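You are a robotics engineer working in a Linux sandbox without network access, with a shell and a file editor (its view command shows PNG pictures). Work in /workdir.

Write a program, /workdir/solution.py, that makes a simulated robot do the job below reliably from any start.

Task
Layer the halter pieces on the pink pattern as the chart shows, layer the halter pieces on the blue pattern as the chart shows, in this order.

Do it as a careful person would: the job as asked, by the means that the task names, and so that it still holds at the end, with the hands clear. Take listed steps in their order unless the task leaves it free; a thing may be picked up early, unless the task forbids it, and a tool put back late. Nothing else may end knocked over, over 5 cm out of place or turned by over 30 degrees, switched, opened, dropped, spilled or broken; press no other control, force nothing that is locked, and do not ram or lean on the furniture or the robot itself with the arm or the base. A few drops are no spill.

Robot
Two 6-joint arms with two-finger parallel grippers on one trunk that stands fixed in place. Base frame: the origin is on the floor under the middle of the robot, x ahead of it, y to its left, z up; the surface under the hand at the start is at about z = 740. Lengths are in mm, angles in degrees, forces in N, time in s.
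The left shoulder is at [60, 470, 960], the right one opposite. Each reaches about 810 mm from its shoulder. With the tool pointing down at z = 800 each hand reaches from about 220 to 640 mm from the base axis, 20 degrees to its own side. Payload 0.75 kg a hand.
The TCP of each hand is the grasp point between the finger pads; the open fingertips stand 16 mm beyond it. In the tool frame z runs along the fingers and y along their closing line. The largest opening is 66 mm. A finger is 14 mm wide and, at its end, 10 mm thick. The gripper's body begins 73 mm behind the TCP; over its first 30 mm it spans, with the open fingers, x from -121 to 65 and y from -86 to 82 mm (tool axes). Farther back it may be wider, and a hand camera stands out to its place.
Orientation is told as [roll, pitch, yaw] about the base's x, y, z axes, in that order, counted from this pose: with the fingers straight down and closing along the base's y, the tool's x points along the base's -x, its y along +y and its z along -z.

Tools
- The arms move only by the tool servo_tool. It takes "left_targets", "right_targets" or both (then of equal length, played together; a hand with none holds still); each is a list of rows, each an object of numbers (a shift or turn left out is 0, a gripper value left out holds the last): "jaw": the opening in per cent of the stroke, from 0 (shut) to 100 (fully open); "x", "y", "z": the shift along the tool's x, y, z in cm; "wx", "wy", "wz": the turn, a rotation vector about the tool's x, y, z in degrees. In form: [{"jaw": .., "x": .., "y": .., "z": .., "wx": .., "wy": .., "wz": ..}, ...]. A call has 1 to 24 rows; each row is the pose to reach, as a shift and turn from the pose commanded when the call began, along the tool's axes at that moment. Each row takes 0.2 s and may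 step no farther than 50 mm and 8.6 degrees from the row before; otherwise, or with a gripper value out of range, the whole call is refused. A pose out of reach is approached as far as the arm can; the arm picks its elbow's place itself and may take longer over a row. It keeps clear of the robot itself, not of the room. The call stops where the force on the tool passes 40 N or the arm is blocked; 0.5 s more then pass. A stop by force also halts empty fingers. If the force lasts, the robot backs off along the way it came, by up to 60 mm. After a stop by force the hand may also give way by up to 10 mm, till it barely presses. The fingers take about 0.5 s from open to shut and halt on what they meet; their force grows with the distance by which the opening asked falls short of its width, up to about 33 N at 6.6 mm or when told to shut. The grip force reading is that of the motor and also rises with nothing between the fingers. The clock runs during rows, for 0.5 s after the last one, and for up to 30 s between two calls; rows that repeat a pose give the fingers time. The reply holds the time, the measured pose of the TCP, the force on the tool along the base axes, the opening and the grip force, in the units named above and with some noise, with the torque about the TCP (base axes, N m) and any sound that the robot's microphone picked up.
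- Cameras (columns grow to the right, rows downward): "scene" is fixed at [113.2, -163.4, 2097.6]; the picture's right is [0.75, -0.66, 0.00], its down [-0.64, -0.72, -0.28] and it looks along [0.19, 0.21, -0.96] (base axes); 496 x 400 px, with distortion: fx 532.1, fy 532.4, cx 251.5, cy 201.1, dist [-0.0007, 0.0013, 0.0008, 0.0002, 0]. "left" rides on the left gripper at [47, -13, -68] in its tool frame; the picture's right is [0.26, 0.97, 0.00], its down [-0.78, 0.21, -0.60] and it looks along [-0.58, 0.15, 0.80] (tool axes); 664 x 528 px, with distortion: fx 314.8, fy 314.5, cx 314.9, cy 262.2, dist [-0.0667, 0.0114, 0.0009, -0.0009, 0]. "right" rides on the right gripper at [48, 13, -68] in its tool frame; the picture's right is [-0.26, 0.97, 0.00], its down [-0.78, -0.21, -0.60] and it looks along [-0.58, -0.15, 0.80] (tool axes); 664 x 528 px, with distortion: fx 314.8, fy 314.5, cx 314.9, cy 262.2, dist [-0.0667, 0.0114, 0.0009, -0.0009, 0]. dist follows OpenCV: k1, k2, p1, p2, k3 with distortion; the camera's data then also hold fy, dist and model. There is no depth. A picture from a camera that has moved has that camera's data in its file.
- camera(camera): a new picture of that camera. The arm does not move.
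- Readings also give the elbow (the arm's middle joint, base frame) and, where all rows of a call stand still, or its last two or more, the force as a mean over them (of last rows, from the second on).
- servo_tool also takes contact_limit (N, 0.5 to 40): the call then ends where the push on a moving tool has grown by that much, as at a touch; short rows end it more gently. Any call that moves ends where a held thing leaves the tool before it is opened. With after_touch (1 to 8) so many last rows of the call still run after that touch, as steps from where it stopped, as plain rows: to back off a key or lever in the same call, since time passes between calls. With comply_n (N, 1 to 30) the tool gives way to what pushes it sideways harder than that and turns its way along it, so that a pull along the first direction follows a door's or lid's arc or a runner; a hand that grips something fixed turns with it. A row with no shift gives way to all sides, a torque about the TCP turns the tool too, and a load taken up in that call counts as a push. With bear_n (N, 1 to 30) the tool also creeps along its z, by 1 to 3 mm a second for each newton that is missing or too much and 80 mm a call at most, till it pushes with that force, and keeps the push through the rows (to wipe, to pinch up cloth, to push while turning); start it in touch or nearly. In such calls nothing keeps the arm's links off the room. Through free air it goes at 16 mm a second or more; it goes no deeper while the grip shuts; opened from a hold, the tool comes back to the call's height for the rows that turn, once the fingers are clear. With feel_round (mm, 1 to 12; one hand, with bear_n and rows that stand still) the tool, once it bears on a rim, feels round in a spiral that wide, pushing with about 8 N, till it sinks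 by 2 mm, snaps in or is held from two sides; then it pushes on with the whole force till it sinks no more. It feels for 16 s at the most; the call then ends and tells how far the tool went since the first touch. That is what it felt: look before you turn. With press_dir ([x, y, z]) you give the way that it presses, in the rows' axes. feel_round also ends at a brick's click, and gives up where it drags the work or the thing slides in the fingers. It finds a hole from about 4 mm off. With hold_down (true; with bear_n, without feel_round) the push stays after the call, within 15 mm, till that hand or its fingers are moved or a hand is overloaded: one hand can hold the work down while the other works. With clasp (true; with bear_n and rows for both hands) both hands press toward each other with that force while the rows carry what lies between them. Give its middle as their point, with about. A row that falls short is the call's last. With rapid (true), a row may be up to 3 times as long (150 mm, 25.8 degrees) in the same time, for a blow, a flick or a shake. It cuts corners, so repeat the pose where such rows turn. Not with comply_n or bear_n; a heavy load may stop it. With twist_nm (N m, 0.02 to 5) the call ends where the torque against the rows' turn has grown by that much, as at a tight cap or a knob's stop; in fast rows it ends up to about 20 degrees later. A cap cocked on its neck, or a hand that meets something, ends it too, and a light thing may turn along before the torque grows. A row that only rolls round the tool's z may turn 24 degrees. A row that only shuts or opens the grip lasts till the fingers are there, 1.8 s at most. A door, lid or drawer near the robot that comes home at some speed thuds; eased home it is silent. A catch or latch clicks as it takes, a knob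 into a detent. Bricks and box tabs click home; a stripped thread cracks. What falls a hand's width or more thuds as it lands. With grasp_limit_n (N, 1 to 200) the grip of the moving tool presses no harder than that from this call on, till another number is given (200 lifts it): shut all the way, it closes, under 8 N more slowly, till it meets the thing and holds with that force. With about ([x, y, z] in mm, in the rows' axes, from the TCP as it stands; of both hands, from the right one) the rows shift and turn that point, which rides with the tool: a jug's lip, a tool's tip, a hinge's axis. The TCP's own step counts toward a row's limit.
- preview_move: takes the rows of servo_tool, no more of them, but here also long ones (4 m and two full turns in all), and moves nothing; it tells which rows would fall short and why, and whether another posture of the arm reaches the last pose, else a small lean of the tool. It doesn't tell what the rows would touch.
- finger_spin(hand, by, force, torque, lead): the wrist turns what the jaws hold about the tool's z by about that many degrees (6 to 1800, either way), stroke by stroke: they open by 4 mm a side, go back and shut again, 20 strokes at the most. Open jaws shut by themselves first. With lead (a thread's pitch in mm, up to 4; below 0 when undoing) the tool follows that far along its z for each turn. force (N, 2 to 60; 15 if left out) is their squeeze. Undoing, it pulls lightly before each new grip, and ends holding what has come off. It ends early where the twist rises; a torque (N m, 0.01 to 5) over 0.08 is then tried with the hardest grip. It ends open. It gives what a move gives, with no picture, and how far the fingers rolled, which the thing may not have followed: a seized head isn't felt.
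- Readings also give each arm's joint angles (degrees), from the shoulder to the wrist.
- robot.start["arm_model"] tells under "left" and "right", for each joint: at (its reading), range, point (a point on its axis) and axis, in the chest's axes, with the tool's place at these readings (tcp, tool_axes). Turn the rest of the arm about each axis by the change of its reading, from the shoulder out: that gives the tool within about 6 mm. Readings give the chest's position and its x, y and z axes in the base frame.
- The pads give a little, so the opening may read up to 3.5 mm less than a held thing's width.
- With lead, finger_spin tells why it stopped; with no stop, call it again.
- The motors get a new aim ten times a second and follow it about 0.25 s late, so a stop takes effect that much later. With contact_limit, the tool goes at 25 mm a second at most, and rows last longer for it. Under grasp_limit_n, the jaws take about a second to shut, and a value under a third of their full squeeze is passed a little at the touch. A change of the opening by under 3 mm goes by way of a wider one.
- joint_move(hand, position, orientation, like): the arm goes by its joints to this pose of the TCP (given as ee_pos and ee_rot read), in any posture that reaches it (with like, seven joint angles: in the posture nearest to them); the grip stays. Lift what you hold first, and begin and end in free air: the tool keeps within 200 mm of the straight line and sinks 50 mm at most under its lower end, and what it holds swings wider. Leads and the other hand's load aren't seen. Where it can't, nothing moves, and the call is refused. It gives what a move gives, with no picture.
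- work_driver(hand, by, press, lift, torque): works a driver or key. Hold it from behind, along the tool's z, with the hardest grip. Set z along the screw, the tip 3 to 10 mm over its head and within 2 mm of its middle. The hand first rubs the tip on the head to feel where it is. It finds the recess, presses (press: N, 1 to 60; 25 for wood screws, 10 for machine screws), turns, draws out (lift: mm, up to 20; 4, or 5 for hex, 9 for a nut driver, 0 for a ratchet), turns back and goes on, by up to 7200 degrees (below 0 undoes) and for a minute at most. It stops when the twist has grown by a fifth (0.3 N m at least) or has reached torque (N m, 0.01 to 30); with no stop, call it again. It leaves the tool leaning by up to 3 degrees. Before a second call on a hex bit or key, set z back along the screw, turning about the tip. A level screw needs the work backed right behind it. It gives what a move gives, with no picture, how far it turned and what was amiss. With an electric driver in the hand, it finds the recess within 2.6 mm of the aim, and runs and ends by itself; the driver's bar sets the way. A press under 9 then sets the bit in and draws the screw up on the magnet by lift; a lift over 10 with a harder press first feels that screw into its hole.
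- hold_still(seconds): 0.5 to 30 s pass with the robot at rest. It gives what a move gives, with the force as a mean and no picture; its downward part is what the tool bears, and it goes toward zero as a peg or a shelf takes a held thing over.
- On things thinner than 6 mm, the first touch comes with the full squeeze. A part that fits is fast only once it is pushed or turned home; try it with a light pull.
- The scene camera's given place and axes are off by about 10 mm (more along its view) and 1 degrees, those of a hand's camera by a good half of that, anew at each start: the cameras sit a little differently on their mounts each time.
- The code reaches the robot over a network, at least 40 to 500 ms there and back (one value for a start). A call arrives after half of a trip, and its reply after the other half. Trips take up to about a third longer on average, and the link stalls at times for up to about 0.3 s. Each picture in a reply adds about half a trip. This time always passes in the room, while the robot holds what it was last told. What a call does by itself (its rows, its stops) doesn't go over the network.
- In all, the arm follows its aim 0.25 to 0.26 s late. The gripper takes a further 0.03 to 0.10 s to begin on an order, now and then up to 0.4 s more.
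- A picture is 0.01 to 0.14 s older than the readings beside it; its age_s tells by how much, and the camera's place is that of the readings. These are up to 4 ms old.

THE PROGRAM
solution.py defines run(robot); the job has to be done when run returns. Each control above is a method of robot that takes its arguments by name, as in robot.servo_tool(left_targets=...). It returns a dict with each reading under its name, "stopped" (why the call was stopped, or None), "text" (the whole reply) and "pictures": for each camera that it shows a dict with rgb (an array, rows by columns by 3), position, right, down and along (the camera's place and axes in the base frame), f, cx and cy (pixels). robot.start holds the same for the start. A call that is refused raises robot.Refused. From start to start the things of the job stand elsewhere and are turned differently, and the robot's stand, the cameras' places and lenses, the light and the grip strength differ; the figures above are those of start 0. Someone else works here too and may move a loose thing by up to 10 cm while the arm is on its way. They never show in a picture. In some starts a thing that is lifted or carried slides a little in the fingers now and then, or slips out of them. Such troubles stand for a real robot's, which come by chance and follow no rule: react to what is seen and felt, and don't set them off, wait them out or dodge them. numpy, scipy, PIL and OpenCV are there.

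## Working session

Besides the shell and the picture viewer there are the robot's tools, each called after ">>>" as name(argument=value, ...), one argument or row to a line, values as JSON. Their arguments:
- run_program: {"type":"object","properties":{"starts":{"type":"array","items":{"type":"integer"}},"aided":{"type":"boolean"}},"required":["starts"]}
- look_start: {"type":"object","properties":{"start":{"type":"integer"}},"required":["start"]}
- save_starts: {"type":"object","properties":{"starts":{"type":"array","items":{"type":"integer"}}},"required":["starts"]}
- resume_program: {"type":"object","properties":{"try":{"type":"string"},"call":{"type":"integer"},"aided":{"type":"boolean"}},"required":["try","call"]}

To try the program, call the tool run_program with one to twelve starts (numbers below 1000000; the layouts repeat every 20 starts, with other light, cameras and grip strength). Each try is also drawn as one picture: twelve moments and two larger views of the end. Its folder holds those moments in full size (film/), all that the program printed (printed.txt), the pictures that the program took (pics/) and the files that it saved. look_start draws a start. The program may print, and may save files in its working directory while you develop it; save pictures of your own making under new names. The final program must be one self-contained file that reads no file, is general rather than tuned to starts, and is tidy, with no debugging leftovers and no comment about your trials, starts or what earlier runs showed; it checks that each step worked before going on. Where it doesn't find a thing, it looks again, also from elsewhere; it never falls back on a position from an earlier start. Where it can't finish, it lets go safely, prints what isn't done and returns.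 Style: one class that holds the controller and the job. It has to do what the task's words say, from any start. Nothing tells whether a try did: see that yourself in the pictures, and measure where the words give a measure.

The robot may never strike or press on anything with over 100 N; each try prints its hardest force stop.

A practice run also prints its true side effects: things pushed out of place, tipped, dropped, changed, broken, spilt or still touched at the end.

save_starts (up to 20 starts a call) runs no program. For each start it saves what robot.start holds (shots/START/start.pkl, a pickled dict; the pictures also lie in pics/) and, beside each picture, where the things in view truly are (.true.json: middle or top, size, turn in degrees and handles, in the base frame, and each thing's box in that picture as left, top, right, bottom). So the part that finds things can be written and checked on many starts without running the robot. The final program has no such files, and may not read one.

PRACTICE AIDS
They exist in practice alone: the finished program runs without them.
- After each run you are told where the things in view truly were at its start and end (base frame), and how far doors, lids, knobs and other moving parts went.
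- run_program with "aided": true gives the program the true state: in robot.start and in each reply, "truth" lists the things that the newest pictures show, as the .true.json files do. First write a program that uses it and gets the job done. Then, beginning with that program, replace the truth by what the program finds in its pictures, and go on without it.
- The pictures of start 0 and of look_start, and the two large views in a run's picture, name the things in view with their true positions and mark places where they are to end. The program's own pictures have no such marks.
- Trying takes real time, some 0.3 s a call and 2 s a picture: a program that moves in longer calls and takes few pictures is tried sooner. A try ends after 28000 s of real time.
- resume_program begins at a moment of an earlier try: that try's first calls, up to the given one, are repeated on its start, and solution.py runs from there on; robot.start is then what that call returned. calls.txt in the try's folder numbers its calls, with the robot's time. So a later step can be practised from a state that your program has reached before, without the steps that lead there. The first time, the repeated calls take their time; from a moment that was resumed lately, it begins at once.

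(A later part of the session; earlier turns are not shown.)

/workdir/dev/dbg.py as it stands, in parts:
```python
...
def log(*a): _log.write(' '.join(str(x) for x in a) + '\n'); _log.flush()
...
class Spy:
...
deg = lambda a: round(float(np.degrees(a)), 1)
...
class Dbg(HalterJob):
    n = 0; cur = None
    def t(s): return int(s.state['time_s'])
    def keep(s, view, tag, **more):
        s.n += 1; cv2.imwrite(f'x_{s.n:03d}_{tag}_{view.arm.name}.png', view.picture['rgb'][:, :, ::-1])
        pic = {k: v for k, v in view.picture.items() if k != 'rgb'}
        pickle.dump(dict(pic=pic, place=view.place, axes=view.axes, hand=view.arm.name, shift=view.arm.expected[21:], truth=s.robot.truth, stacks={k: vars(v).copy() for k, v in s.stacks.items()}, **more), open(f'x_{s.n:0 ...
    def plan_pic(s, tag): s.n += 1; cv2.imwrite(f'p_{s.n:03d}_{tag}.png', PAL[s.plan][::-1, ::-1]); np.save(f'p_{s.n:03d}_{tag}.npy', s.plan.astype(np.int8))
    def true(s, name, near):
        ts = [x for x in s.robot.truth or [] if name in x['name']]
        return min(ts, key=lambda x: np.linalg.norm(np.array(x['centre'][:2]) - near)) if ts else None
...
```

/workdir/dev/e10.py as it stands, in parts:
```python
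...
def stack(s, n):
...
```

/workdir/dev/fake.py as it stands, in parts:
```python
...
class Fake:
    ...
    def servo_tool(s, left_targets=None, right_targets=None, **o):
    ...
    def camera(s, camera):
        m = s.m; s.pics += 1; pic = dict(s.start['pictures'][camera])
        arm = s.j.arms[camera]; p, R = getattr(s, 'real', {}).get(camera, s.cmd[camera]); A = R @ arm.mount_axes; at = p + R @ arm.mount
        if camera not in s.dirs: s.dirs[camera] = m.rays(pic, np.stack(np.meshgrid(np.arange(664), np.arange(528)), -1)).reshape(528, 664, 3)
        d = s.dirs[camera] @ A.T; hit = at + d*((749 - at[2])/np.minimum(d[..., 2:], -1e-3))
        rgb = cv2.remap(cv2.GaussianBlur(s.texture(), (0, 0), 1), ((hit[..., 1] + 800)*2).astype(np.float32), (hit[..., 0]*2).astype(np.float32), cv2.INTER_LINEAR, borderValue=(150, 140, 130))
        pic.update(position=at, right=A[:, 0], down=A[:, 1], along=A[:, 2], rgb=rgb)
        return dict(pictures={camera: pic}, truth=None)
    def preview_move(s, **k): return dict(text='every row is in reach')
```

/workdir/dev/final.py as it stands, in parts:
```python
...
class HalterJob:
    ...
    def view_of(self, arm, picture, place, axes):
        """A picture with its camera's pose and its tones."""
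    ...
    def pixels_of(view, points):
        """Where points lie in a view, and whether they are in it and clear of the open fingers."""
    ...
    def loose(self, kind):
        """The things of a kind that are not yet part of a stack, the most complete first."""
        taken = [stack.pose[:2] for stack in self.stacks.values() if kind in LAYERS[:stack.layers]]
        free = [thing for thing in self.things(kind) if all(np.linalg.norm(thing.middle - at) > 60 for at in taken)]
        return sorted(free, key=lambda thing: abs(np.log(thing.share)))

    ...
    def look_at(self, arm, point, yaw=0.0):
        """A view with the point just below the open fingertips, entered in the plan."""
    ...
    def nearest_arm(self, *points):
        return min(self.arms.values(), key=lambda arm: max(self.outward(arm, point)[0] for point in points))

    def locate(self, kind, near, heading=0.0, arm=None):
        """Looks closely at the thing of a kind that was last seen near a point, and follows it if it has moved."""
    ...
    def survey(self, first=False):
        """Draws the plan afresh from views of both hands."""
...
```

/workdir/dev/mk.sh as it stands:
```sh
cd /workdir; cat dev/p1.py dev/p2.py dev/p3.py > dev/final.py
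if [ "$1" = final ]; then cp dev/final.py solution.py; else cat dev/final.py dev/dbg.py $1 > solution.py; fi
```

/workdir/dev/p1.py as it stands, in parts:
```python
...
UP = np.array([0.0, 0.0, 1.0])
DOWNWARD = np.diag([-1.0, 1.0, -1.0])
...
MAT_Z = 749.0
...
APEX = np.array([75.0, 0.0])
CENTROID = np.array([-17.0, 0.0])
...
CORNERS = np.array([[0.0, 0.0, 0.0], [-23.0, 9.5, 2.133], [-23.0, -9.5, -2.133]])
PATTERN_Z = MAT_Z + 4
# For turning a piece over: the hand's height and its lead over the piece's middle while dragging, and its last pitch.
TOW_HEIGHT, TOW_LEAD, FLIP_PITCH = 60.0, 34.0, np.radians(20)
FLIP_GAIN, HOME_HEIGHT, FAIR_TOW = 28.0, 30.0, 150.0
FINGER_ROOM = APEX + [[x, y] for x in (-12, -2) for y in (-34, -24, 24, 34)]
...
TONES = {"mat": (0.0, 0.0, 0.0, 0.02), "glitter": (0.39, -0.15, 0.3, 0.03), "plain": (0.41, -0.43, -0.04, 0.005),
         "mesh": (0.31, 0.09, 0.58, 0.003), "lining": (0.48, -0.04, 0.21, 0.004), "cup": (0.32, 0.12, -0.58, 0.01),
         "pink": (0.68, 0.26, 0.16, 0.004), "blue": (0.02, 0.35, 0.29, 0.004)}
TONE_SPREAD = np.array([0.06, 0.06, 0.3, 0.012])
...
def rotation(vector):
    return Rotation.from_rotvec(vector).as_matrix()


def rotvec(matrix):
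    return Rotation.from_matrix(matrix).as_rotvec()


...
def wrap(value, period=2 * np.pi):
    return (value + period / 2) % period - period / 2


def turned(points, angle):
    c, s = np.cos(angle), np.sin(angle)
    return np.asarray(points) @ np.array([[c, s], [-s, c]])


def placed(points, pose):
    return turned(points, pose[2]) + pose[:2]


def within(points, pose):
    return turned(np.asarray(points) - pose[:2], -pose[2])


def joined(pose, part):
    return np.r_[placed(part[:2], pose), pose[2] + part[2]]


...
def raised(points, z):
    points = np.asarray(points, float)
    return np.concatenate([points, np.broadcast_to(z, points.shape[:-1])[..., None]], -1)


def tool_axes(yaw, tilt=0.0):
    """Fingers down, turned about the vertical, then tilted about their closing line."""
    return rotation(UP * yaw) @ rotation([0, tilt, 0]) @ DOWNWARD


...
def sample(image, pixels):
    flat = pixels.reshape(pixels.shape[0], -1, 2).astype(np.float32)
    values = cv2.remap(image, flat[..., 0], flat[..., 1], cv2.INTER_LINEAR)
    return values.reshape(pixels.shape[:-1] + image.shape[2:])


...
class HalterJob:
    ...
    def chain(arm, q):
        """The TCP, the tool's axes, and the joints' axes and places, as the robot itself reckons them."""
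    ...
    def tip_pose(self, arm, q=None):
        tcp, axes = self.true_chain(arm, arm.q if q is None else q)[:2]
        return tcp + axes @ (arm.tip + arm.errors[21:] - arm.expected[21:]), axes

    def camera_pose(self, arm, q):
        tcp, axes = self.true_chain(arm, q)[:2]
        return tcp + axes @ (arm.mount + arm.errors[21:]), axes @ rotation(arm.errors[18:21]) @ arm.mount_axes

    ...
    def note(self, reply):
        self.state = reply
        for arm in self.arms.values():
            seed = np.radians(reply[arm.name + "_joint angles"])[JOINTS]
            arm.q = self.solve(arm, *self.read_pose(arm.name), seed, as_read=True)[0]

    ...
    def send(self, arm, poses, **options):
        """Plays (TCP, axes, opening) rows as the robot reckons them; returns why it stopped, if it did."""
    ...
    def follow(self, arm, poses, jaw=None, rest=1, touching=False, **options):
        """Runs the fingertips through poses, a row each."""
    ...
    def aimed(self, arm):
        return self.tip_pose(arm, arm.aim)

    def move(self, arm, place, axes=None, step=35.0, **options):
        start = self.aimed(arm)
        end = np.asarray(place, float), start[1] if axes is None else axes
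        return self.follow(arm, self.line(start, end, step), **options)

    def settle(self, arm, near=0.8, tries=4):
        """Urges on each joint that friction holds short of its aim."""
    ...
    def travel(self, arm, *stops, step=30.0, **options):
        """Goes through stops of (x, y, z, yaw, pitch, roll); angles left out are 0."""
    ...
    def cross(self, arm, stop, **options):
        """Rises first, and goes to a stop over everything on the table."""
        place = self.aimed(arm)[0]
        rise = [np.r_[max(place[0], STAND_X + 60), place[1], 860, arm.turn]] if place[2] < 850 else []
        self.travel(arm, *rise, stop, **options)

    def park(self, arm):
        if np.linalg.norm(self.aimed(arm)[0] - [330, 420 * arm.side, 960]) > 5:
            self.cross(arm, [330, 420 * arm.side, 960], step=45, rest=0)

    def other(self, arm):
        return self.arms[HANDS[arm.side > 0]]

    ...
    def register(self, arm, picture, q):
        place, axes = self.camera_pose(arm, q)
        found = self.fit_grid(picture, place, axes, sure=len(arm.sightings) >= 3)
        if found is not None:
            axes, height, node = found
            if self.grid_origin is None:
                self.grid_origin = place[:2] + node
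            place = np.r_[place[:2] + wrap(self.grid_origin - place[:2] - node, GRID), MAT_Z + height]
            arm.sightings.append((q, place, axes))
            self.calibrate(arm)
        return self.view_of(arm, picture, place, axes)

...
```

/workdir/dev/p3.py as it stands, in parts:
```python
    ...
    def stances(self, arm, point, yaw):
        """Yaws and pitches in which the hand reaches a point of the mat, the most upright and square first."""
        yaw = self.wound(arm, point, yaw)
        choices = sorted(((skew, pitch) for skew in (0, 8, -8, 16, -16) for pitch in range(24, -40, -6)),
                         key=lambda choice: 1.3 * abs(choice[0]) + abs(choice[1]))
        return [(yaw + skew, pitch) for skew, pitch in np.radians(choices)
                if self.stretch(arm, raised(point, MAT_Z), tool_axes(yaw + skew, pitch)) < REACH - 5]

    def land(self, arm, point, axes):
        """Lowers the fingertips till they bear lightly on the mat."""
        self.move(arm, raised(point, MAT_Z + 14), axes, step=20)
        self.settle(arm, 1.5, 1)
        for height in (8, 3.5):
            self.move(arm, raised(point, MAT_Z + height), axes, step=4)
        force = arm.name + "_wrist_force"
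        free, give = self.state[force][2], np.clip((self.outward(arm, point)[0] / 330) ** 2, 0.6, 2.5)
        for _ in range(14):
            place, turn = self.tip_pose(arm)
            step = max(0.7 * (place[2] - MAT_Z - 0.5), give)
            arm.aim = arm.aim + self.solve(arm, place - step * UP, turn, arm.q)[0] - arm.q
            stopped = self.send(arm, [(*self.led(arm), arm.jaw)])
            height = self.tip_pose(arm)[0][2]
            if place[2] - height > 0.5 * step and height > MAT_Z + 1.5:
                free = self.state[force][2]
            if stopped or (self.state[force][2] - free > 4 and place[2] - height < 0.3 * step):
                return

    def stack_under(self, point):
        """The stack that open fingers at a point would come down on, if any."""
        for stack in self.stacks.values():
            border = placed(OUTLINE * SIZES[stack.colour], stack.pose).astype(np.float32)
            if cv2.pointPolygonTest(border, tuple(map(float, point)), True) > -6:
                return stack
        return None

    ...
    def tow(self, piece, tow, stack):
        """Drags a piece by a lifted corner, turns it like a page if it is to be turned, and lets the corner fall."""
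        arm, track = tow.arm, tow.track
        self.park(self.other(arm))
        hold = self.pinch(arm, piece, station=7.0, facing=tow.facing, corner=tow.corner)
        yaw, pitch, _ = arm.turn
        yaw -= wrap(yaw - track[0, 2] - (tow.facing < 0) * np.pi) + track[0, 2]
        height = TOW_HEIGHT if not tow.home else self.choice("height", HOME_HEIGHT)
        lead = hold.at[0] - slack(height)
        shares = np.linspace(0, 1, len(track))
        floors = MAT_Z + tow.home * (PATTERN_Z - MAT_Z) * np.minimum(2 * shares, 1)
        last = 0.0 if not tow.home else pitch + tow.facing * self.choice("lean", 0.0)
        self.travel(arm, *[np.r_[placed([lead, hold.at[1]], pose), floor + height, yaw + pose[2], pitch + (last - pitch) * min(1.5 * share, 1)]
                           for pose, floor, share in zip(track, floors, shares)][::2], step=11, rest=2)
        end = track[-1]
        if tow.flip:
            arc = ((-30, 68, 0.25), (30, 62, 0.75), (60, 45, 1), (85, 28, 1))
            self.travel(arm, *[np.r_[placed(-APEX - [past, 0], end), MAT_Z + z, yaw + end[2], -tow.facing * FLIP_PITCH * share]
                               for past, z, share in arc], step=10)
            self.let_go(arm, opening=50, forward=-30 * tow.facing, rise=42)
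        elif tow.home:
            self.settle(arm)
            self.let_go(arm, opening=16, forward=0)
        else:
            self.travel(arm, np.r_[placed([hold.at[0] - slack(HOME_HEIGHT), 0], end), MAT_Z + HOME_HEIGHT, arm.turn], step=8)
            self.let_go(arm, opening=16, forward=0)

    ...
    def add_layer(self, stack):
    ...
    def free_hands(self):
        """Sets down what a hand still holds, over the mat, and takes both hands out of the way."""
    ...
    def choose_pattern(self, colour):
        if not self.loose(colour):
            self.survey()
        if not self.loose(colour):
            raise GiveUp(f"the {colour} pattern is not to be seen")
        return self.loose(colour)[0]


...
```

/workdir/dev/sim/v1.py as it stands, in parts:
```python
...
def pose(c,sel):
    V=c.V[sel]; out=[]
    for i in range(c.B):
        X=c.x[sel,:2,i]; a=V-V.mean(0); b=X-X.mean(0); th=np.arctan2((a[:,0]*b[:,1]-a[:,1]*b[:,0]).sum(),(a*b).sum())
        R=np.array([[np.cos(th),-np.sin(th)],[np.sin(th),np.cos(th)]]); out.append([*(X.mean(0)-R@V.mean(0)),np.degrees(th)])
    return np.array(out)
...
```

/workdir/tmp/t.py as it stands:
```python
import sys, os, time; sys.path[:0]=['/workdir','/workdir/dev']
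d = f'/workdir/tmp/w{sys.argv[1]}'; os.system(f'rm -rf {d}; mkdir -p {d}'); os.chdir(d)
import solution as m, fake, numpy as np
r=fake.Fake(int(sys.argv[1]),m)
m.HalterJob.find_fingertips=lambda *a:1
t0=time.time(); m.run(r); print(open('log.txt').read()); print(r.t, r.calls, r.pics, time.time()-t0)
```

View /workdir/tmp/a.png

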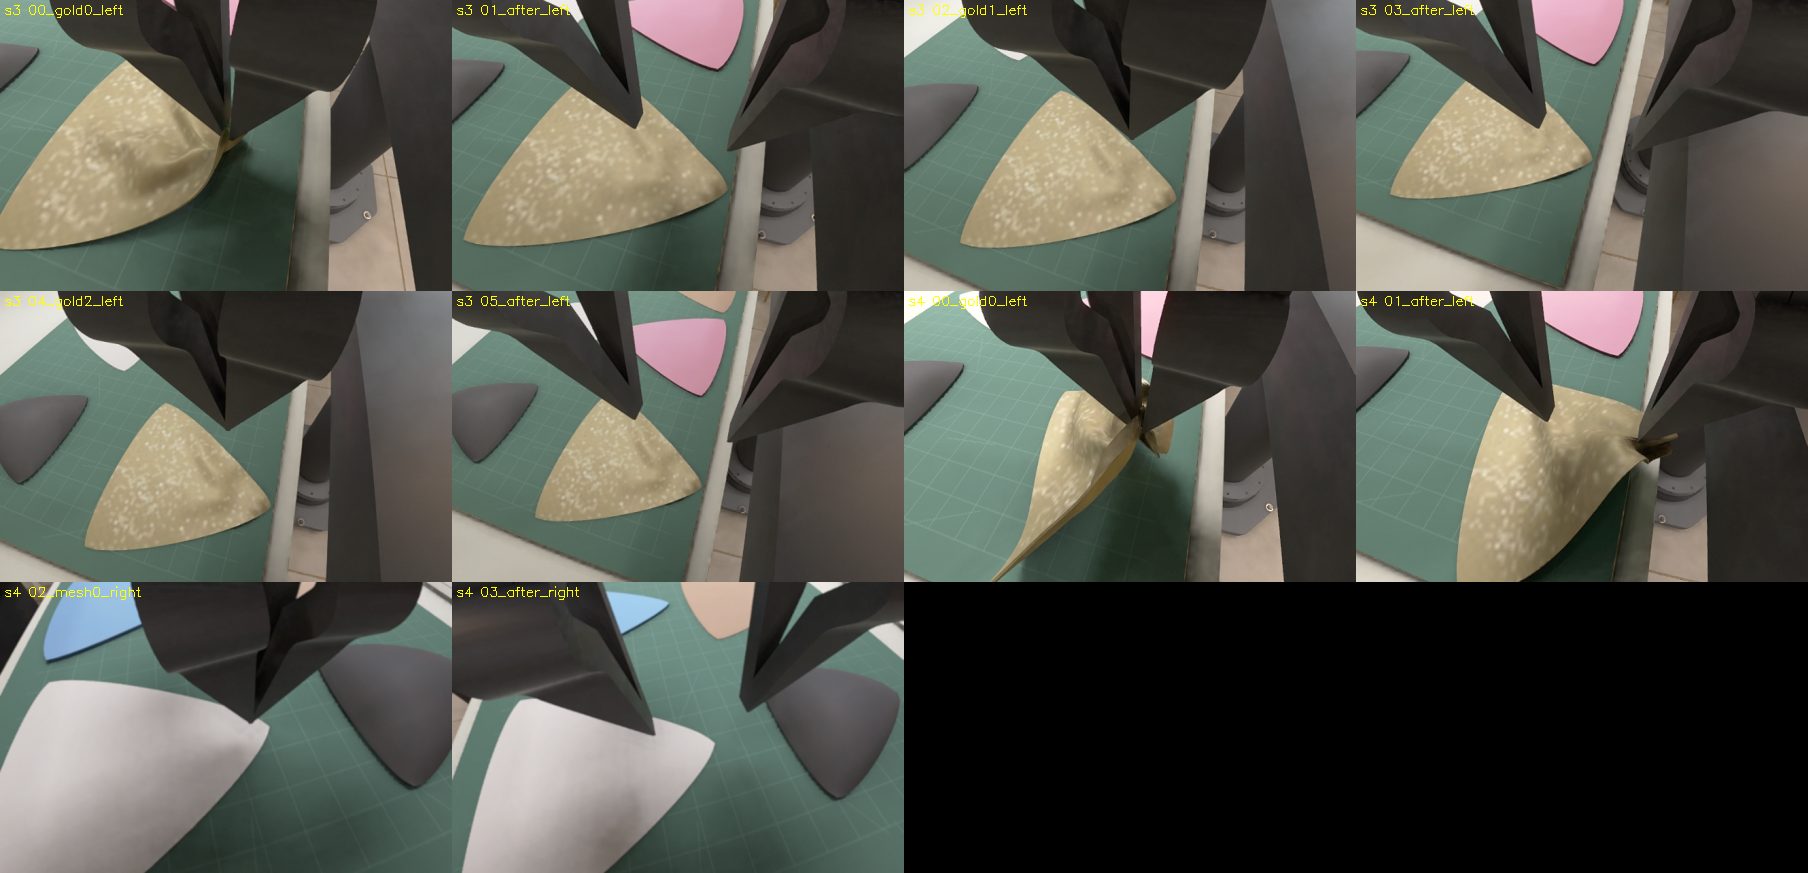

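```bash
cd /workdir && python - <<'E'
p=open('dev/p3.py').read()
a=p.index('    def land('); b=p.index('    def stack_under')
s=p[a:b].replace("def land(self, arm, point, axes):","def land(self, arm, point, axes, floor=MAT_Z):").replace("MAT_Z + 14","floor + 14").replace("MAT_Z + height","floor + height").replace("- MAT_Z - 0.5","- floor - 0.5").replace("> MAT_Z + 1.5","> floor + 1.5")
open('dev/p3.py','w').write(p[:a]+s+p[b:])
E
cat > dev/e21.py <<'E'


class Ex(Dbg):
    def pick(s, name, values):
        v = values[s.rng.integers(len(values))]; s.picks.append(f'{name} {v}'); return v
    def choice(s, name, value): return {'height': 36.0}.get(name, value)
    def lies_on(s, arm, kind, stack):
        s.ok = super().lies_on(arm, kind, stack); return True
    def rub(s, arm, point, yaw, opening, shift, turn, floor):
        mode = s.pick('mode', ['own', 'own', 'bear']); s.park(s.other(arm))
        stance = s.stances(arm, point, yaw)[0]; axes = tool_axes(*stance); F = arm.name + '_wrist_force'
        s.cross(arm, np.r_[point, 830, stance], jaw=opening, rest=0); s.travel(arm, np.r_[point, floor + 30, stance], rest=0)
        n = int(max(np.linalg.norm(shift) / 3, abs(turn) / 0.03)) + 2
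        if mode == 'own':
            s.land(arm, point, axes, floor); extra = s.pick('extra', [0, 1, 2.5]); f0 = s.state[F][2]
            p0, a0 = s.tip_pose(arm); at, ax = s.aimed(arm); at = at - extra * UP
            s.follow(arm, [(at + raised(shift, 0) * k / n, rotation(UP * turn * k / n) @ ax) for k in range(n + 1)], rest=1, touching=True)
        else:
            s.move(arm, raised(point, floor + 10), axes, step=10); s.settle(arm, 1, 2); s.move(arm, raised(point, floor + 2), axes, step=3, touching=True)
            N = s.pick('N', [1, 3, 6]); s.send(arm, [(*arm.command, arm.jaw)] * 4, bear_n=N); f0 = s.state[F][2]
            p0, a0 = s.tip_pose(arm); at, ax = s.aimed(arm)
            s.follow(arm, [(at + raised(shift, 0) * k / n, rotation(UP * turn * k / n) @ ax) for k in range(1, n + 1)], rest=1, touching=True, bear_n=N)
        p1, a1 = s.tip_pose(arm); f1 = s.state[F]
        s.keep(s.view_of(arm, s.robot.camera(camera=arm.name)['pictures'][arm.name], *s.camera_pose(arm, arm.q)), 'rub')
        at, ax = s.aimed(arm); s.follow(arm, [(np.r_[p1[:2], at[2] + dz], a1) for dz in (2, 6, 12, 25, 45)], rest=1, touching=True)
        if mode == 'bear':
            tcp, ax = s.chain(arm, arm.aim)[:2]; rot = Rotation.from_matrix(ax @ DOWNWARD).as_euler('xyz', degrees=True)
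            s.note(s.robot.joint_move(hand=arm.name, position=tcp.tolist(), orientation=rot.tolist(), like=s.state[arm.name + '_joint angles'])); arm.command = tcp, ax
        arm.turn = np.r_[stance[0] + turn, stance[1], 0]
        log('  rub', *s.picks, f'z {p0[2] - floor:.1f} {p1[2] - floor:.1f} F {f0} {f1} want {shift} {deg(turn)} hand {(p1 - p0)[:2]} {deg(rotvec(a1 @ a0.T)[2])}'); s.picks = []
        return p0[:2]
    def corners(s, view, face, pose, z):
        g = np.arange(-120, 120.1, 1.0); cells = pose[:2] + np.stack(np.meshgrid(g, g, indexing='ij'), -1)
        pixels, clear = s.pixels_of(view, raised(cells, z)); tones = sample(view.tones, pixels)[..., :3]
        names = list(TONES); d = np.linalg.norm((tones[..., None, :] - np.array(list(TONES.values()))[:, :3]) / TONE_SPREAD[:3], axis=-1)
        mask = ndimage.binary_opening((d.argmin(-1) == names.index(face)) & clear, iterations=1); lab = ndimage.label(mask)[0]
        pts = cells[lab == np.bincount(lab.ravel())[1:].argmax() + 1]; out = []
        for c in (0, 1, -1):
            cp = joined(pose, CORNERS[c]); loc = within(pts, cp); out.append(loc[loc[:, 0] > loc[:, 0].max() - 2].mean(0) + [2.2, 0] - APEX)
        return np.array(out)
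    def run(s):
        s.rng = np.random.default_rng(int(s.robot.start['pictures']['left']['rgb'].sum())); s.picks = []
        s.survey(first=True)
        pattern = s.locate('pink', s.choose_pattern('pink').middle); stack = s.stacks['pink'] = SimpleNamespace(colour='pink', pose=pattern.pose, layers=0)
        try:
            gold = max(s.loose('gold'), key=lambda t: -t.middle[1]); piece = s.locate('gold', gold.middle, np.pi)
            for k in range(3):
                arm = s.nearest_arm(piece.middle); shift = np.array([[-16.0, 0], [0, 14], [6, -12]][k]); turn = [0, 0.1, -0.1][k]
                at = s.rub(arm, placed(CENTROID, piece.pose) + 0.8 * shift, 0.0, s.pick('open', [30, 62]), shift, turn, MAT_Z + 1.4)
                new = s.locate('gold', piece.middle + shift, piece.pose[2])
                log(f"MAT moved {placed(within(at, piece.pose), new.pose) - at} {deg(wrap(new.pose[2] - piece.pose[2]))} fit {new.fit:.2f} top {s.true('gold', new.middle)['top_z']}"); piece = new
        except GiveUp as e: log('gave up', e); s.free_hands()
        try:
            s.add_layer(stack); stack.layers = 0; arm = s.arms['left']
            for k in range(5):
                view = s.look_at(arm, placed(CENTROID, stack.pose)); s.keep(view, 'stack'); miss = s.corners(view, 'plain', stack.pose, PATTERN_Z + 1.4)
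                t, p = s.true('gold', stack.pose[:2]), s.true('pink', stack.pose[:2])
                log(f"PAT corners {miss.round().astype(int).tolist()} true {np.array(t['centre'][:2]) - p['centre'][:2] + [17, 0]} top {t['top_z']} pattern {p['centre'][:2]} {p['yaw']}")
                if k == 4: break
                c = int(np.argmax(np.linalg.norm(miss, axis=1) - miss[:, 0])); cp = joined(stack.pose, CORNERS[c]); m = miss[c] if np.linalg.norm(miss[c]) > 3 else np.array([-6.0, 0])
                s.picks.append(f'corner {c}')
                s.rub(arm, placed(APEX + miss[c] - [26, 0], cp), wrap(cp[2], np.pi), s.pick('open', [2, 16]), -turned(m, cp[2]), 0.0, PATTERN_Z + 1.4)
        except GiveUp as e: log('gave up', e)
        s.free_hands()
LIMIT = 450
def run(robot):
    try: Ex(Spy(robot)).run()
    except Exception: log(traceback.format_exc()[-900:])
E
python - <<'E'
p=open('/workdir/dev/fake.py').read()
if 'def joint_move' not in p:
    p+='''    def joint_move(s, hand, position, orientation, like=None):
        s.cmd[hand] = np.array(position), Rotation.from_euler('xyz', orientation, degrees=True).as_matrix() @ s.m.DOWNWARD
        return s.servo_tool(**{hand + '_targets': [{'jaw': s.jaw[hand]}]})
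'''
p=p.replace("return dict(pictures={camera: pic}, truth=None)","""truth = [dict(name=it['kind'], centre=[*m.placed(m.CENTROID*(it['kind'] not in m.PATTERNS), it['pose']).round(), 750], top_z=750, yaw=0) for it in s.items]
        return dict(pictures={camera: pic}, truth=truth)""")
open('/workdir/dev/fake.py','w').write(p)
E
sed -i 's/FLIP_GAIN, HOME_HEIGHT, FAIR_TOW = 28.0/FLIP_GAIN, HOME_HEIGHT, FAIR_TOW = 19.0/; s/TOW_HEIGHT, TOW_LEAD, FLIP_PITCH = 60.0, 34.0/TOW_HEIGHT, TOW_LEAD, FLIP_PITCH = 60.0, 38.0/' dev/p1.py
sh dev/mk.sh dev/e21.py; OMP_NUM_THREADS=1 python tmp/t.py 3 | cut -c1-190 | grep -v " see\|pinch" | tail -28
```

```text
survey 47 [8, 8] [array([0., 0.]), array([0., 0.])] gold2 mesh2 lini2 cup2 pink1 blue1
Traceback (most recent call last):
  File "/workdir/solution.py", line 1321, in run
    try: Ex(Spy(robot)).run()
         ~~~~~~~~~~~~~~~~~~^^
  File "/workdir/solution.py", line 1303, in run
    at = s.rub(arm, placed(CENTROID, piece.pose) + 0.8 * shift, 0.0, s.pick('open', [30, 62]), shift, turn, MAT_Z + 1.4)
  File "/workdir/solution.py", line 1269, in rub
    s.land(arm, point, axes, floor); extra = s.pick('extra', [0, 1, 2.5]); f0 = s.state[F][2]
    ~~~~~~^^^^^^^^^^^^^^^^^^^^^^^^^
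  File "/workdir/solution.py", line 1217, in land
    def land(s, *a): s.lands += 1; super().land(*a)
                     ^^^^^^^
AttributeError: 'Ex' object has no attribute 'lands'. Did you mean: 'land'?


62.20000000000021 24 18 12.06626009941101
```

```bash
cd /workdir && sed -i 's/    n = 0; cur = None/    n = 0; cur = None; lands = 0/' dev/dbg.py; sh dev/mk.sh dev/e21.py; OMP_NUM_THREADS=1 python tmp/t.py 3 | cut -c1-190 | grep -v " see\|pinch" | tail -28
```

```text
survey 47 [8, 8] [array([0., 0.]), array([0., 0.])] gold2 mesh2 lini2 cup2 pink1 blue1
  rub open 30 mode own extra 2.5 z -2.6 2.3 F 7.372389930345889 [0, 0, 0] want [-16.   0.] 0.0 hand [-14.3   2.1] 0.0
MAT moved [-0.  0.] -0.0 fit 0.99 top 750
  rub open 62 mode bear N 1 z 2.7 3.8 F 0 [0, 0, 0] want [ 0 14] 5.7 hand [-0.7 15.9] 6.0
MAT moved [0.  0.1] 0.0 fit 0.99 top 750
  rub open 30 mode bear N 1 z 2.0 2.7 F 0 [0, 0, 0] want [  6 -12] -5.7 hand [  5.9 -12.3] -5.8
MAT moved [ 0.  -0.1] 0.0 fit 0.98 top 750
  tow flip l corner 0 facing -1 bend 48.0 cost 628 to [511.4  15.8] 48.0
  release miss [ 0.2  1.5 -6.5] o 1.5
  tow home l corner 1 facing -1 bend -43.8 cost 336 to [311.4 142.5] -0.0
  release miss [-0.3  1.6 -1.1] o 1.5
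RESULT pink gold False [0. 0.] -0.0 f 0.00 0.00 true [ 34. 173.] top 750 axle [-0. -0.] corner [-0. -0.] t189
Traceback (most recent call last):
  File "/workdir/solution.py", line 1321, in run
    try: Ex(Spy(robot)).run()
         ~~~~~~~~~~~~~~~~~~^^
  File "/workdir/solution.py", line 1310, in run
    view = s.look_at(arm, placed(CENTROID, stack.pose)); s.keep(view, 'stack'); miss = s.corners(view, 'plain', stack.pose, PATTERN_Z + 1.4)
                                                                                       ~~~~~~~~~^^^^^^^^^^^^^^^^^^^^^^^^^^^^^^^^^^^^^^^^^^^^
  File "/workdir/solution.py", line 1291, in corners
    pts = cells[lab == np.bincount(lab.ravel())[1:].argmax() + 1]; out = []
                       ~~~~~~~~~~~~~~~~~~~~~~~~~~~~~~~~~~~^^
ValueError: attempt to get argmax of an empty sequence


190.79999999999907 99 30 24.13352131843567
```

```bash
cd /workdir && python - <<'E'
p=open('dev/e21.py').read()
p=p.replace("        try:\n            gold = max(","        s.stacks['blue'] = SimpleNamespace(colour='blue', pose=pattern.pose - [0, 346, 0], layers=0)\n        try:\n            gold = max(")
open('dev/e21.py','w').write(p)
open('tmp/e21t.py','w').write(p.replace("s.corners(view, 'plain'","s.corners(view, 'pink'"))
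E
sh dev/mk.sh tmp/e21t.py; OMP_NUM_THREADS=1 python tmp/t.py 3 | cut -c1-190 | grep -v " see\|pinch" | tail -14; sh dev/mk.sh dev/e21.py
```

```text
  tow home l corner -1 facing 1 bend -45.2 cost 39 to [311.4 142.5] -0.0
  release miss [-1.3  2.6 -7.1] o 1.5
RESULT pink gold False [0. 0.] -0.0 f 0.00 0.00 true [ 59. 194.] top 750 axle [-0.  0.] corner [-0.  0.] t191
PAT corners [[3, -1], [5, 2], [5, -1]] true [ 59. 194.] top 750 pattern [np.float64(312.0), np.float64(143.0)] 0
  rub corner 1 open 16 mode own extra 1 z -5.4 -5.4 F 6.365119366302224 [0, 0, np.float64(6.5477519298883635)] want [ 3.8 -3.2] 0.0 hand [ 4.8 -4.4] -0.2
PAT corners [[3, -1], [5, 2], [5, -1]] true [ 59. 194.] top 750 pattern [np.float64(312.0), np.float64(143.0)] 0
  rub corner 1 open 2 mode bear N 3 z 2.0 3.0 F 0 [0, 0, 0] want [ 3.8 -3.2] 0.0 hand [ 4.7 -4.4] -0.0
PAT corners [[2, -1], [5, 2], [5, -1]] true [ 59. 194.] top 750 pattern [np.float64(312.0), np.float64(143.0)] 0
  rub corner 1 open 2 mode bear N 1 z 2.0 3.0 F 0 [0, 0, 0] want [ 3.8 -3.2] 0.0 hand [ 4.7 -4.4] -0.0
PAT corners [[2, -1], [5, 2], [5, -1]] true [ 59. 194.] top 750 pattern [np.float64(312.0), np.float64(143.0)] 0
  rub corner 1 open 16 mode own extra 2.5 z -5.4 -5.4 F 4.559323863738882 [0, 0, np.float64(10.767944398929558)] want [ 3.8 -3.2] 0.0 hand [ 4.7 -4.4] -0.2
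PAT corners [[3, -1], [5, 2], [5, -1]] true [ 59. 194.] top 750 pattern [np.float64(312.0), np.float64(143.0)] 0

283.5999999999972 160 38 28.08684992790222
```

>>> run_program(
  starts=[1,3,4,5,0,2,12,15],
  aided=true,
)

```text
start 1: the program ran to its end; ended at 311 s after 187 calls; force stops 2, the hardest at 45 N; side effects: ht gold is still touched; picture: runs/026_start1/film.png
truly, at the start (base frame, mm): gold piece middle [330.0, 316.0, 750.0]; gold piece middle [505.0, -30.0, 750.0]; mesh piece middle [471.0, 143.0, 750.0]; mesh piece middle [294.0, -376.0, 750.0]; lining piece middle [295.0, -30.0, 750.0]; lining piece middle [470.0, -203.0, 750.0]; triangle cup middle [476.0, 316.0, 763.0]; triangle cup middle [476.0, -376.0, 763.0]; pink pattern middle [312.0, 143.0, 751.0], turned -90.0 degrees; blue pattern middle [312.0, -203.0, 751.0], turned -90.0 degrees; green work board middle [400.0, -30.0, 744.0], turned -90.0 degrees; black thumb nut middle [715.0, -230.0, 1175.0], turned -90.0 degrees; black thumb nut middle [715.0, -290.0, 1175.0], turned -90.0 degrees; chart middle [754.0, -207.0, 873.0], turned -85.0 degrees; winder bed middle [760.0, -30.0, 1200.0], turned -90.0 degrees
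truly, at the end (base frame, mm): gold piece middle [350.0, 388.0, 913.0]; gold piece middle [520.0, -23.0, 750.0]; mesh piece middle [471.0, 143.0, 750.0]; mesh piece middle [294.0, -376.0, 750.0]; lining piece middle [295.0, -30.0, 750.0]; lining piece middle [470.0, -203.0, 750.0]; triangle cup middle [476.0, 316.0, 763.0]; triangle cup middle [476.0, -376.0, 763.0]; pink pattern middle [307.0, 149.0, 751.0], turned -90.0 degrees; blue pattern middle [312.0, -203.0, 751.0], turned -90.0 degrees; skirt on a hanger middle [548.0, -775.0, 1092.0], turned -178.0 degrees; black thumb nut middle [715.0, -290.0, 1175.0], turned -90.0 degrees

start 3: the program ran to its end; ended at 303 s after 190 calls; force stops 2, the hardest at 40 N; side effects: none; picture: runs/026_start3/film.png
truly, at the start (base frame, mm): gold piece middle [330.0, 316.0, 750.0]; gold piece middle [505.0, -30.0, 750.0]; mesh piece middle [471.0, 143.0, 750.0]; mesh piece middle [294.0, -376.0, 750.0]; lining piece middle [295.0, -30.0, 750.0]; lining piece middle [470.0, -203.0, 750.0]; triangle cup middle [476.0, 316.0, 763.0]; triangle cup middle [476.0, -376.0, 763.0]; pink pattern middle [312.0, 143.0, 751.0], turned -90.0 degrees; blue pattern middle [312.0, -203.0, 751.0], turned -90.0 degrees; green work board middle [400.0, -30.0, 744.0], turned -90.0 degrees; black thumb nut middle [715.0, -230.0, 1175.0], turned -90.0 degrees; black thumb nut middle [715.0, -290.0, 1175.0], turned -90.0 degrees
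truly, at the end (base frame, mm): gold piece middle [290.0, 136.0, 758.0]; gold piece middle [504.0, -33.0, 750.0]; mesh piece middle [471.0, 143.0, 750.0]; mesh piece middle [294.0, -376.0, 750.0]; lining piece middle [295.0, -30.0, 750.0]; lining piece middle [471.0, -203.0, 750.0]; triangle cup middle [476.0, 316.0, 763.0]; triangle cup middle [476.0, -376.0, 763.0]; pink pattern middle [314.0, 147.0, 751.0], turned -89.0 degrees; blue pattern middle [312.0, -203.0, 751.0], turned -90.0 degrees; skirt on a hanger middle [548.0, -775.0, 1092.0], turned -178.0 degrees; chart middle [716.0, -222.0, 873.0], turned -88.0 degrees; black thumb nut middle [715.0, -290.0, 1175.0], turned -90.0 degrees

start 4: the program ran to its end; ended at 318 s after 189 calls; force stops 1, the hardest at 40 N; side effects: ht gold is still touched; picture: runs/026_start4/film.png
truly, at the start (base frame, mm): gold piece middle [330.0, 316.0, 750.0]; gold piece middle [505.0, -30.0, 750.0]; mesh piece middle [471.0, 143.0, 750.0]; mesh piece middle [294.0, -376.0, 750.0]; lining piece middle [295.0, -30.0, 750.0]; lining piece middle [470.0, -203.0, 750.0]; triangle cup middle [476.0, 316.0, 763.0]; triangle cup middle [476.0, -376.0, 763.0]; pink pattern middle [312.0, 143.0, 751.0], turned -90.0 degrees; blue pattern middle [312.0, -203.0, 751.0], turned -90.0 degrees; green work board middle [400.0, -30.0, 744.0], turned -90.0 degrees; black thumb nut middle [715.0, -230.0, 1175.0], turned -90.0 degrees
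truly, at the end (base frame, mm): gold piece middle [331.0, 386.0, 902.0]; gold piece middle [527.0, -19.0, 750.0]; mesh piece middle [471.0, 143.0, 750.0]; mesh piece middle [294.0, -376.0, 750.0]; lining piece middle [295.0, -30.0, 750.0]; lining piece middle [471.0, -203.0, 750.0]; triangle cup middle [476.0, 316.0, 763.0]; triangle cup middle [476.0, -376.0, 763.0]; pink pattern middle [311.0, 145.0, 751.0], turned -90.0 degrees; blue pattern middle [312.0, -203.0, 751.0], turned -90.0 degrees; skirt on a hanger middle [548.0, -775.0, 1092.0], turned -178.0 degrees

start 5: the program ran to its end; ended at 273 s after 186 calls; force stops 3, the hardest at 40 N; side effects: none; picture: runs/026_start5/film.png
truly, at the start (base frame, mm): gold piece middle [329.0, 316.0, 750.0]; gold piece middle [505.0, -30.0, 750.0]; mesh piece middle [471.0, 143.0, 750.0]; mesh piece middle [295.0, -376.0, 750.0]; lining piece middle [295.0, -30.0, 750.0]; lining piece middle [471.0, -203.0, 750.0]; triangle cup middle [476.0, 316.0, 763.0]; triangle cup middle [476.0, -376.0, 763.0]; pink pattern middle [312.0, 143.0, 751.0], turned -90.0 degrees; blue pattern middle [312.0, -203.0, 751.0], turned -90.0 degrees; green work board middle [400.0, -30.0, 744.0], turned -90.0 degrees; black thumb nut middle [715.0, -230.0, 1175.0], turned -90.0 degrees
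truly, at the end (base frame, mm): gold piece middle [296.0, 141.0, 754.0]; gold piece middle [508.0, -20.0, 750.0]; mesh piece middle [471.0, 143.0, 750.0]; mesh piece middle [295.0, -376.0, 750.0]; lining piece middle [295.0, -30.0, 750.0]; lining piece middle [471.0, -203.0, 750.0]; triangle cup middle [476.0, 316.0, 763.0]; triangle cup middle [476.0, -376.0, 763.0]; pink pattern middle [312.0, 144.0, 751.0], turned -90.0 degrees; blue pattern middle [312.0, -203.0, 751.0], turned -90.0 degrees; skirt on a hanger middle [548.0, -775.0, 1092.0], turned -178.0 degrees

start 0: the program ran to its end; ended at 278 s after 188 calls; force stops 2, the hardest at 40 N; side effects: ht gold is still touched; picture: runs/026_start0/film.png
truly, at the start (base frame, mm): gold piece middle [379.0, 466.0, 750.0]; gold piece middle [555.0, 120.0, 750.0]; mesh piece middle [521.0, 293.0, 750.0]; mesh piece middle [345.0, -226.0, 750.0]; lining piece middle [345.0, 120.0, 750.0]; lining piece middle [521.0, -53.0, 750.0]; triangle cup middle [526.0, 466.0, 763.0]; triangle cup middle [526.0, -226.0, 763.0]; pink pattern middle [362.0, 293.0, 751.0], turned -90.0 degrees; blue pattern middle [362.0, -53.0, 751.0], turned -90.0 degrees; green work board middle [450.0, 120.0, 744.0], turned -90.0 degrees; black thumb nut middle [765.0, -80.0, 1175.0], turned -90.0 degrees; black thumb nut middle [765.0, -140.0, 1175.0], turned -90.0 degrees
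truly, at the end (base frame, mm): gold piece middle [327.0, 452.0, 905.0]; gold piece middle [575.0, 110.0, 750.0]; mesh piece middle [521.0, 293.0, 750.0]; mesh piece middle [345.0, -226.0, 750.0]; lining piece middle [345.0, 120.0, 750.0]; lining piece middle [521.0, -53.0, 750.0]; triangle cup middle [526.0, 466.0, 763.0]; triangle cup middle [526.0, -226.0, 763.0]; pink pattern middle [359.0, 263.0, 751.0], turned -106.0 degrees; blue pattern middle [362.0, -53.0, 751.0], turned -90.0 degrees; skirt on a hanger middle [598.0, -625.0, 1092.0], turned -178.0 degrees; green work board middle [450.0, 120.0, 744.0], turned -90.0 degrees; blouse on a hanger middle [594.0, -702.0, 1118.0], turned 178.0 degrees

start 2: the program ran to its end; ended at 269 s after 193 calls; force stops 4, the hardest at 44 N; side effects: none; picture: runs/026_start2/film.png
truly, at the start (base frame, mm): gold piece middle [329.0, 466.0, 750.0]; gold piece middle [505.0, 120.0, 750.0]; mesh piece middle [471.0, 293.0, 750.0]; mesh piece middle [295.0, -226.0, 750.0]; lining piece middle [295.0, 120.0, 750.0]; lining piece middle [471.0, -53.0, 750.0]; triangle cup middle [476.0, 466.0, 763.0]; triangle cup middle [476.0, -226.0, 763.0]; pink pattern middle [312.0, 293.0, 751.0], turned -90.0 degrees; blue pattern middle [312.0, -53.0, 751.0], turned -90.0 degrees; green work board middle [400.0, 120.0, 744.0], turned -90.0 degrees; chart middle [729.0, -34.0, 873.0], turned -85.0 degrees
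truly, at the end (base frame, mm): gold piece middle [299.0, 293.0, 754.0]; gold piece middle [517.0, 112.0, 750.0]; mesh piece middle [471.0, 293.0, 750.0]; mesh piece middle [295.0, -226.0, 750.0]; lining piece middle [295.0, 120.0, 750.0]; lining piece middle [471.0, -53.0, 750.0]; triangle cup middle [476.0, 466.0, 763.0]; triangle cup middle [476.0, -226.0, 763.0]; pink pattern middle [313.0, 292.0, 751.0], turned -90.0 degrees; blue pattern middle [312.0, -53.0, 751.0], turned -90.0 degrees; skirt on a hanger middle [548.0, -625.0, 1092.0], turned -178.0 degrees; green work board middle [400.0, 120.0, 744.0], turned -90.0 degrees; blouse on a hanger middle [544.0, -702.0, 1118.0], turned 178.0 degrees

start 12: the program ran to its end; ended at 569 s after 319 calls; force stops 1, the hardest at 40 N; side effects: none; picture: runs/026_start12/film.png
truly, at the start (base frame, mm): gold piece middle [329.0, 416.0, 750.0]; gold piece middle [505.0, 70.0, 750.0]; mesh piece middle [471.0, 243.0, 750.0]; mesh piece middle [295.0, -276.0, 750.0]; lining piece middle [295.0, 70.0, 750.0]; lining piece middle [471.0, -103.0, 750.0]; triangle cup middle [476.0, 416.0, 763.0]; triangle cup middle [476.0, -276.0, 763.0]; pink pattern middle [312.0, 243.0, 751.0], turned -90.0 degrees; blue pattern middle [312.0, -103.0, 751.0], turned -90.0 degrees; green work board middle [400.0, 70.0, 744.0], turned -90.0 degrees; black thumb nut middle [715.0, -130.0, 1175.0], turned -90.0 degrees; black thumb nut middle [715.0, -190.0, 1175.0], turned -90.0 degrees
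truly, at the end (base frame, mm): gold piece middle [330.0, 416.0, 750.0]; gold piece middle [302.0, 235.0, 756.0]; mesh piece middle [471.0, 243.0, 750.0]; mesh piece middle [295.0, -276.0, 750.0]; lining piece middle [295.0, 70.0, 750.0]; lining piece middle [471.0, -103.0, 750.0]; triangle cup middle [476.0, 416.0, 763.0]; triangle cup middle [476.0, -276.0, 763.0]; pink pattern middle [313.0, 244.0, 751.0], turned -90.0 degrees; blue pattern middle [312.0, -103.0, 751.0], turned -90.0 degrees; skirt on a hanger middle [548.0, -675.0, 1092.0], turned -178.0 degrees; green work board middle [400.0, 70.0, 744.0], turned -90.0 degrees

start 15: the program ran to its end; ended at 316 s after 202 calls; force stops 3, the hardest at 40 N; side effects: ht pink on the floor; ht gold is still touched; picture: runs/026_start15/film.png
truly, at the start (base frame, mm): gold piece middle [380.0, 416.0, 750.0]; gold piece middle [555.0, 70.0, 750.0]; mesh piece middle [521.0, 243.0, 750.0]; mesh piece middle [344.0, -276.0, 750.0]; lining piece middle [345.0, 70.0, 750.0]; lining piece middle [521.0, -103.0, 750.0]; triangle cup middle [526.0, 416.0, 763.0]; triangle cup middle [526.0, -276.0, 763.0]; pink pattern middle [362.0, 243.0, 751.0], turned -90.0 degrees; blue pattern middle [362.0, -103.0, 751.0], turned -90.0 degrees; green work board middle [450.0, 70.0, 744.0], turned -90.0 degrees; black thumb nut middle [765.0, -130.0, 1175.0], turned -90.0 degrees
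truly, at the end (base frame, mm): gold piece middle [358.0, 377.0, 909.0]; gold piece middle [567.0, 69.0, 753.0]; mesh piece middle [521.0, 243.0, 750.0]; mesh piece middle [344.0, -276.0, 750.0]; lining piece middle [345.0, 70.0, 750.0]; lining piece middle [520.0, -103.0, 750.0]; triangle cup middle [526.0, 416.0, 763.0]; triangle cup middle [526.0, -276.0, 763.0]; blue pattern middle [362.0, -103.0, 751.0], turned -90.0 degrees; skirt on a hanger middle [598.0, -675.0, 1092.0], turned -178.0 degrees; green work board middle [450.0, 70.0, 744.0], turned -90.0 degrees
```

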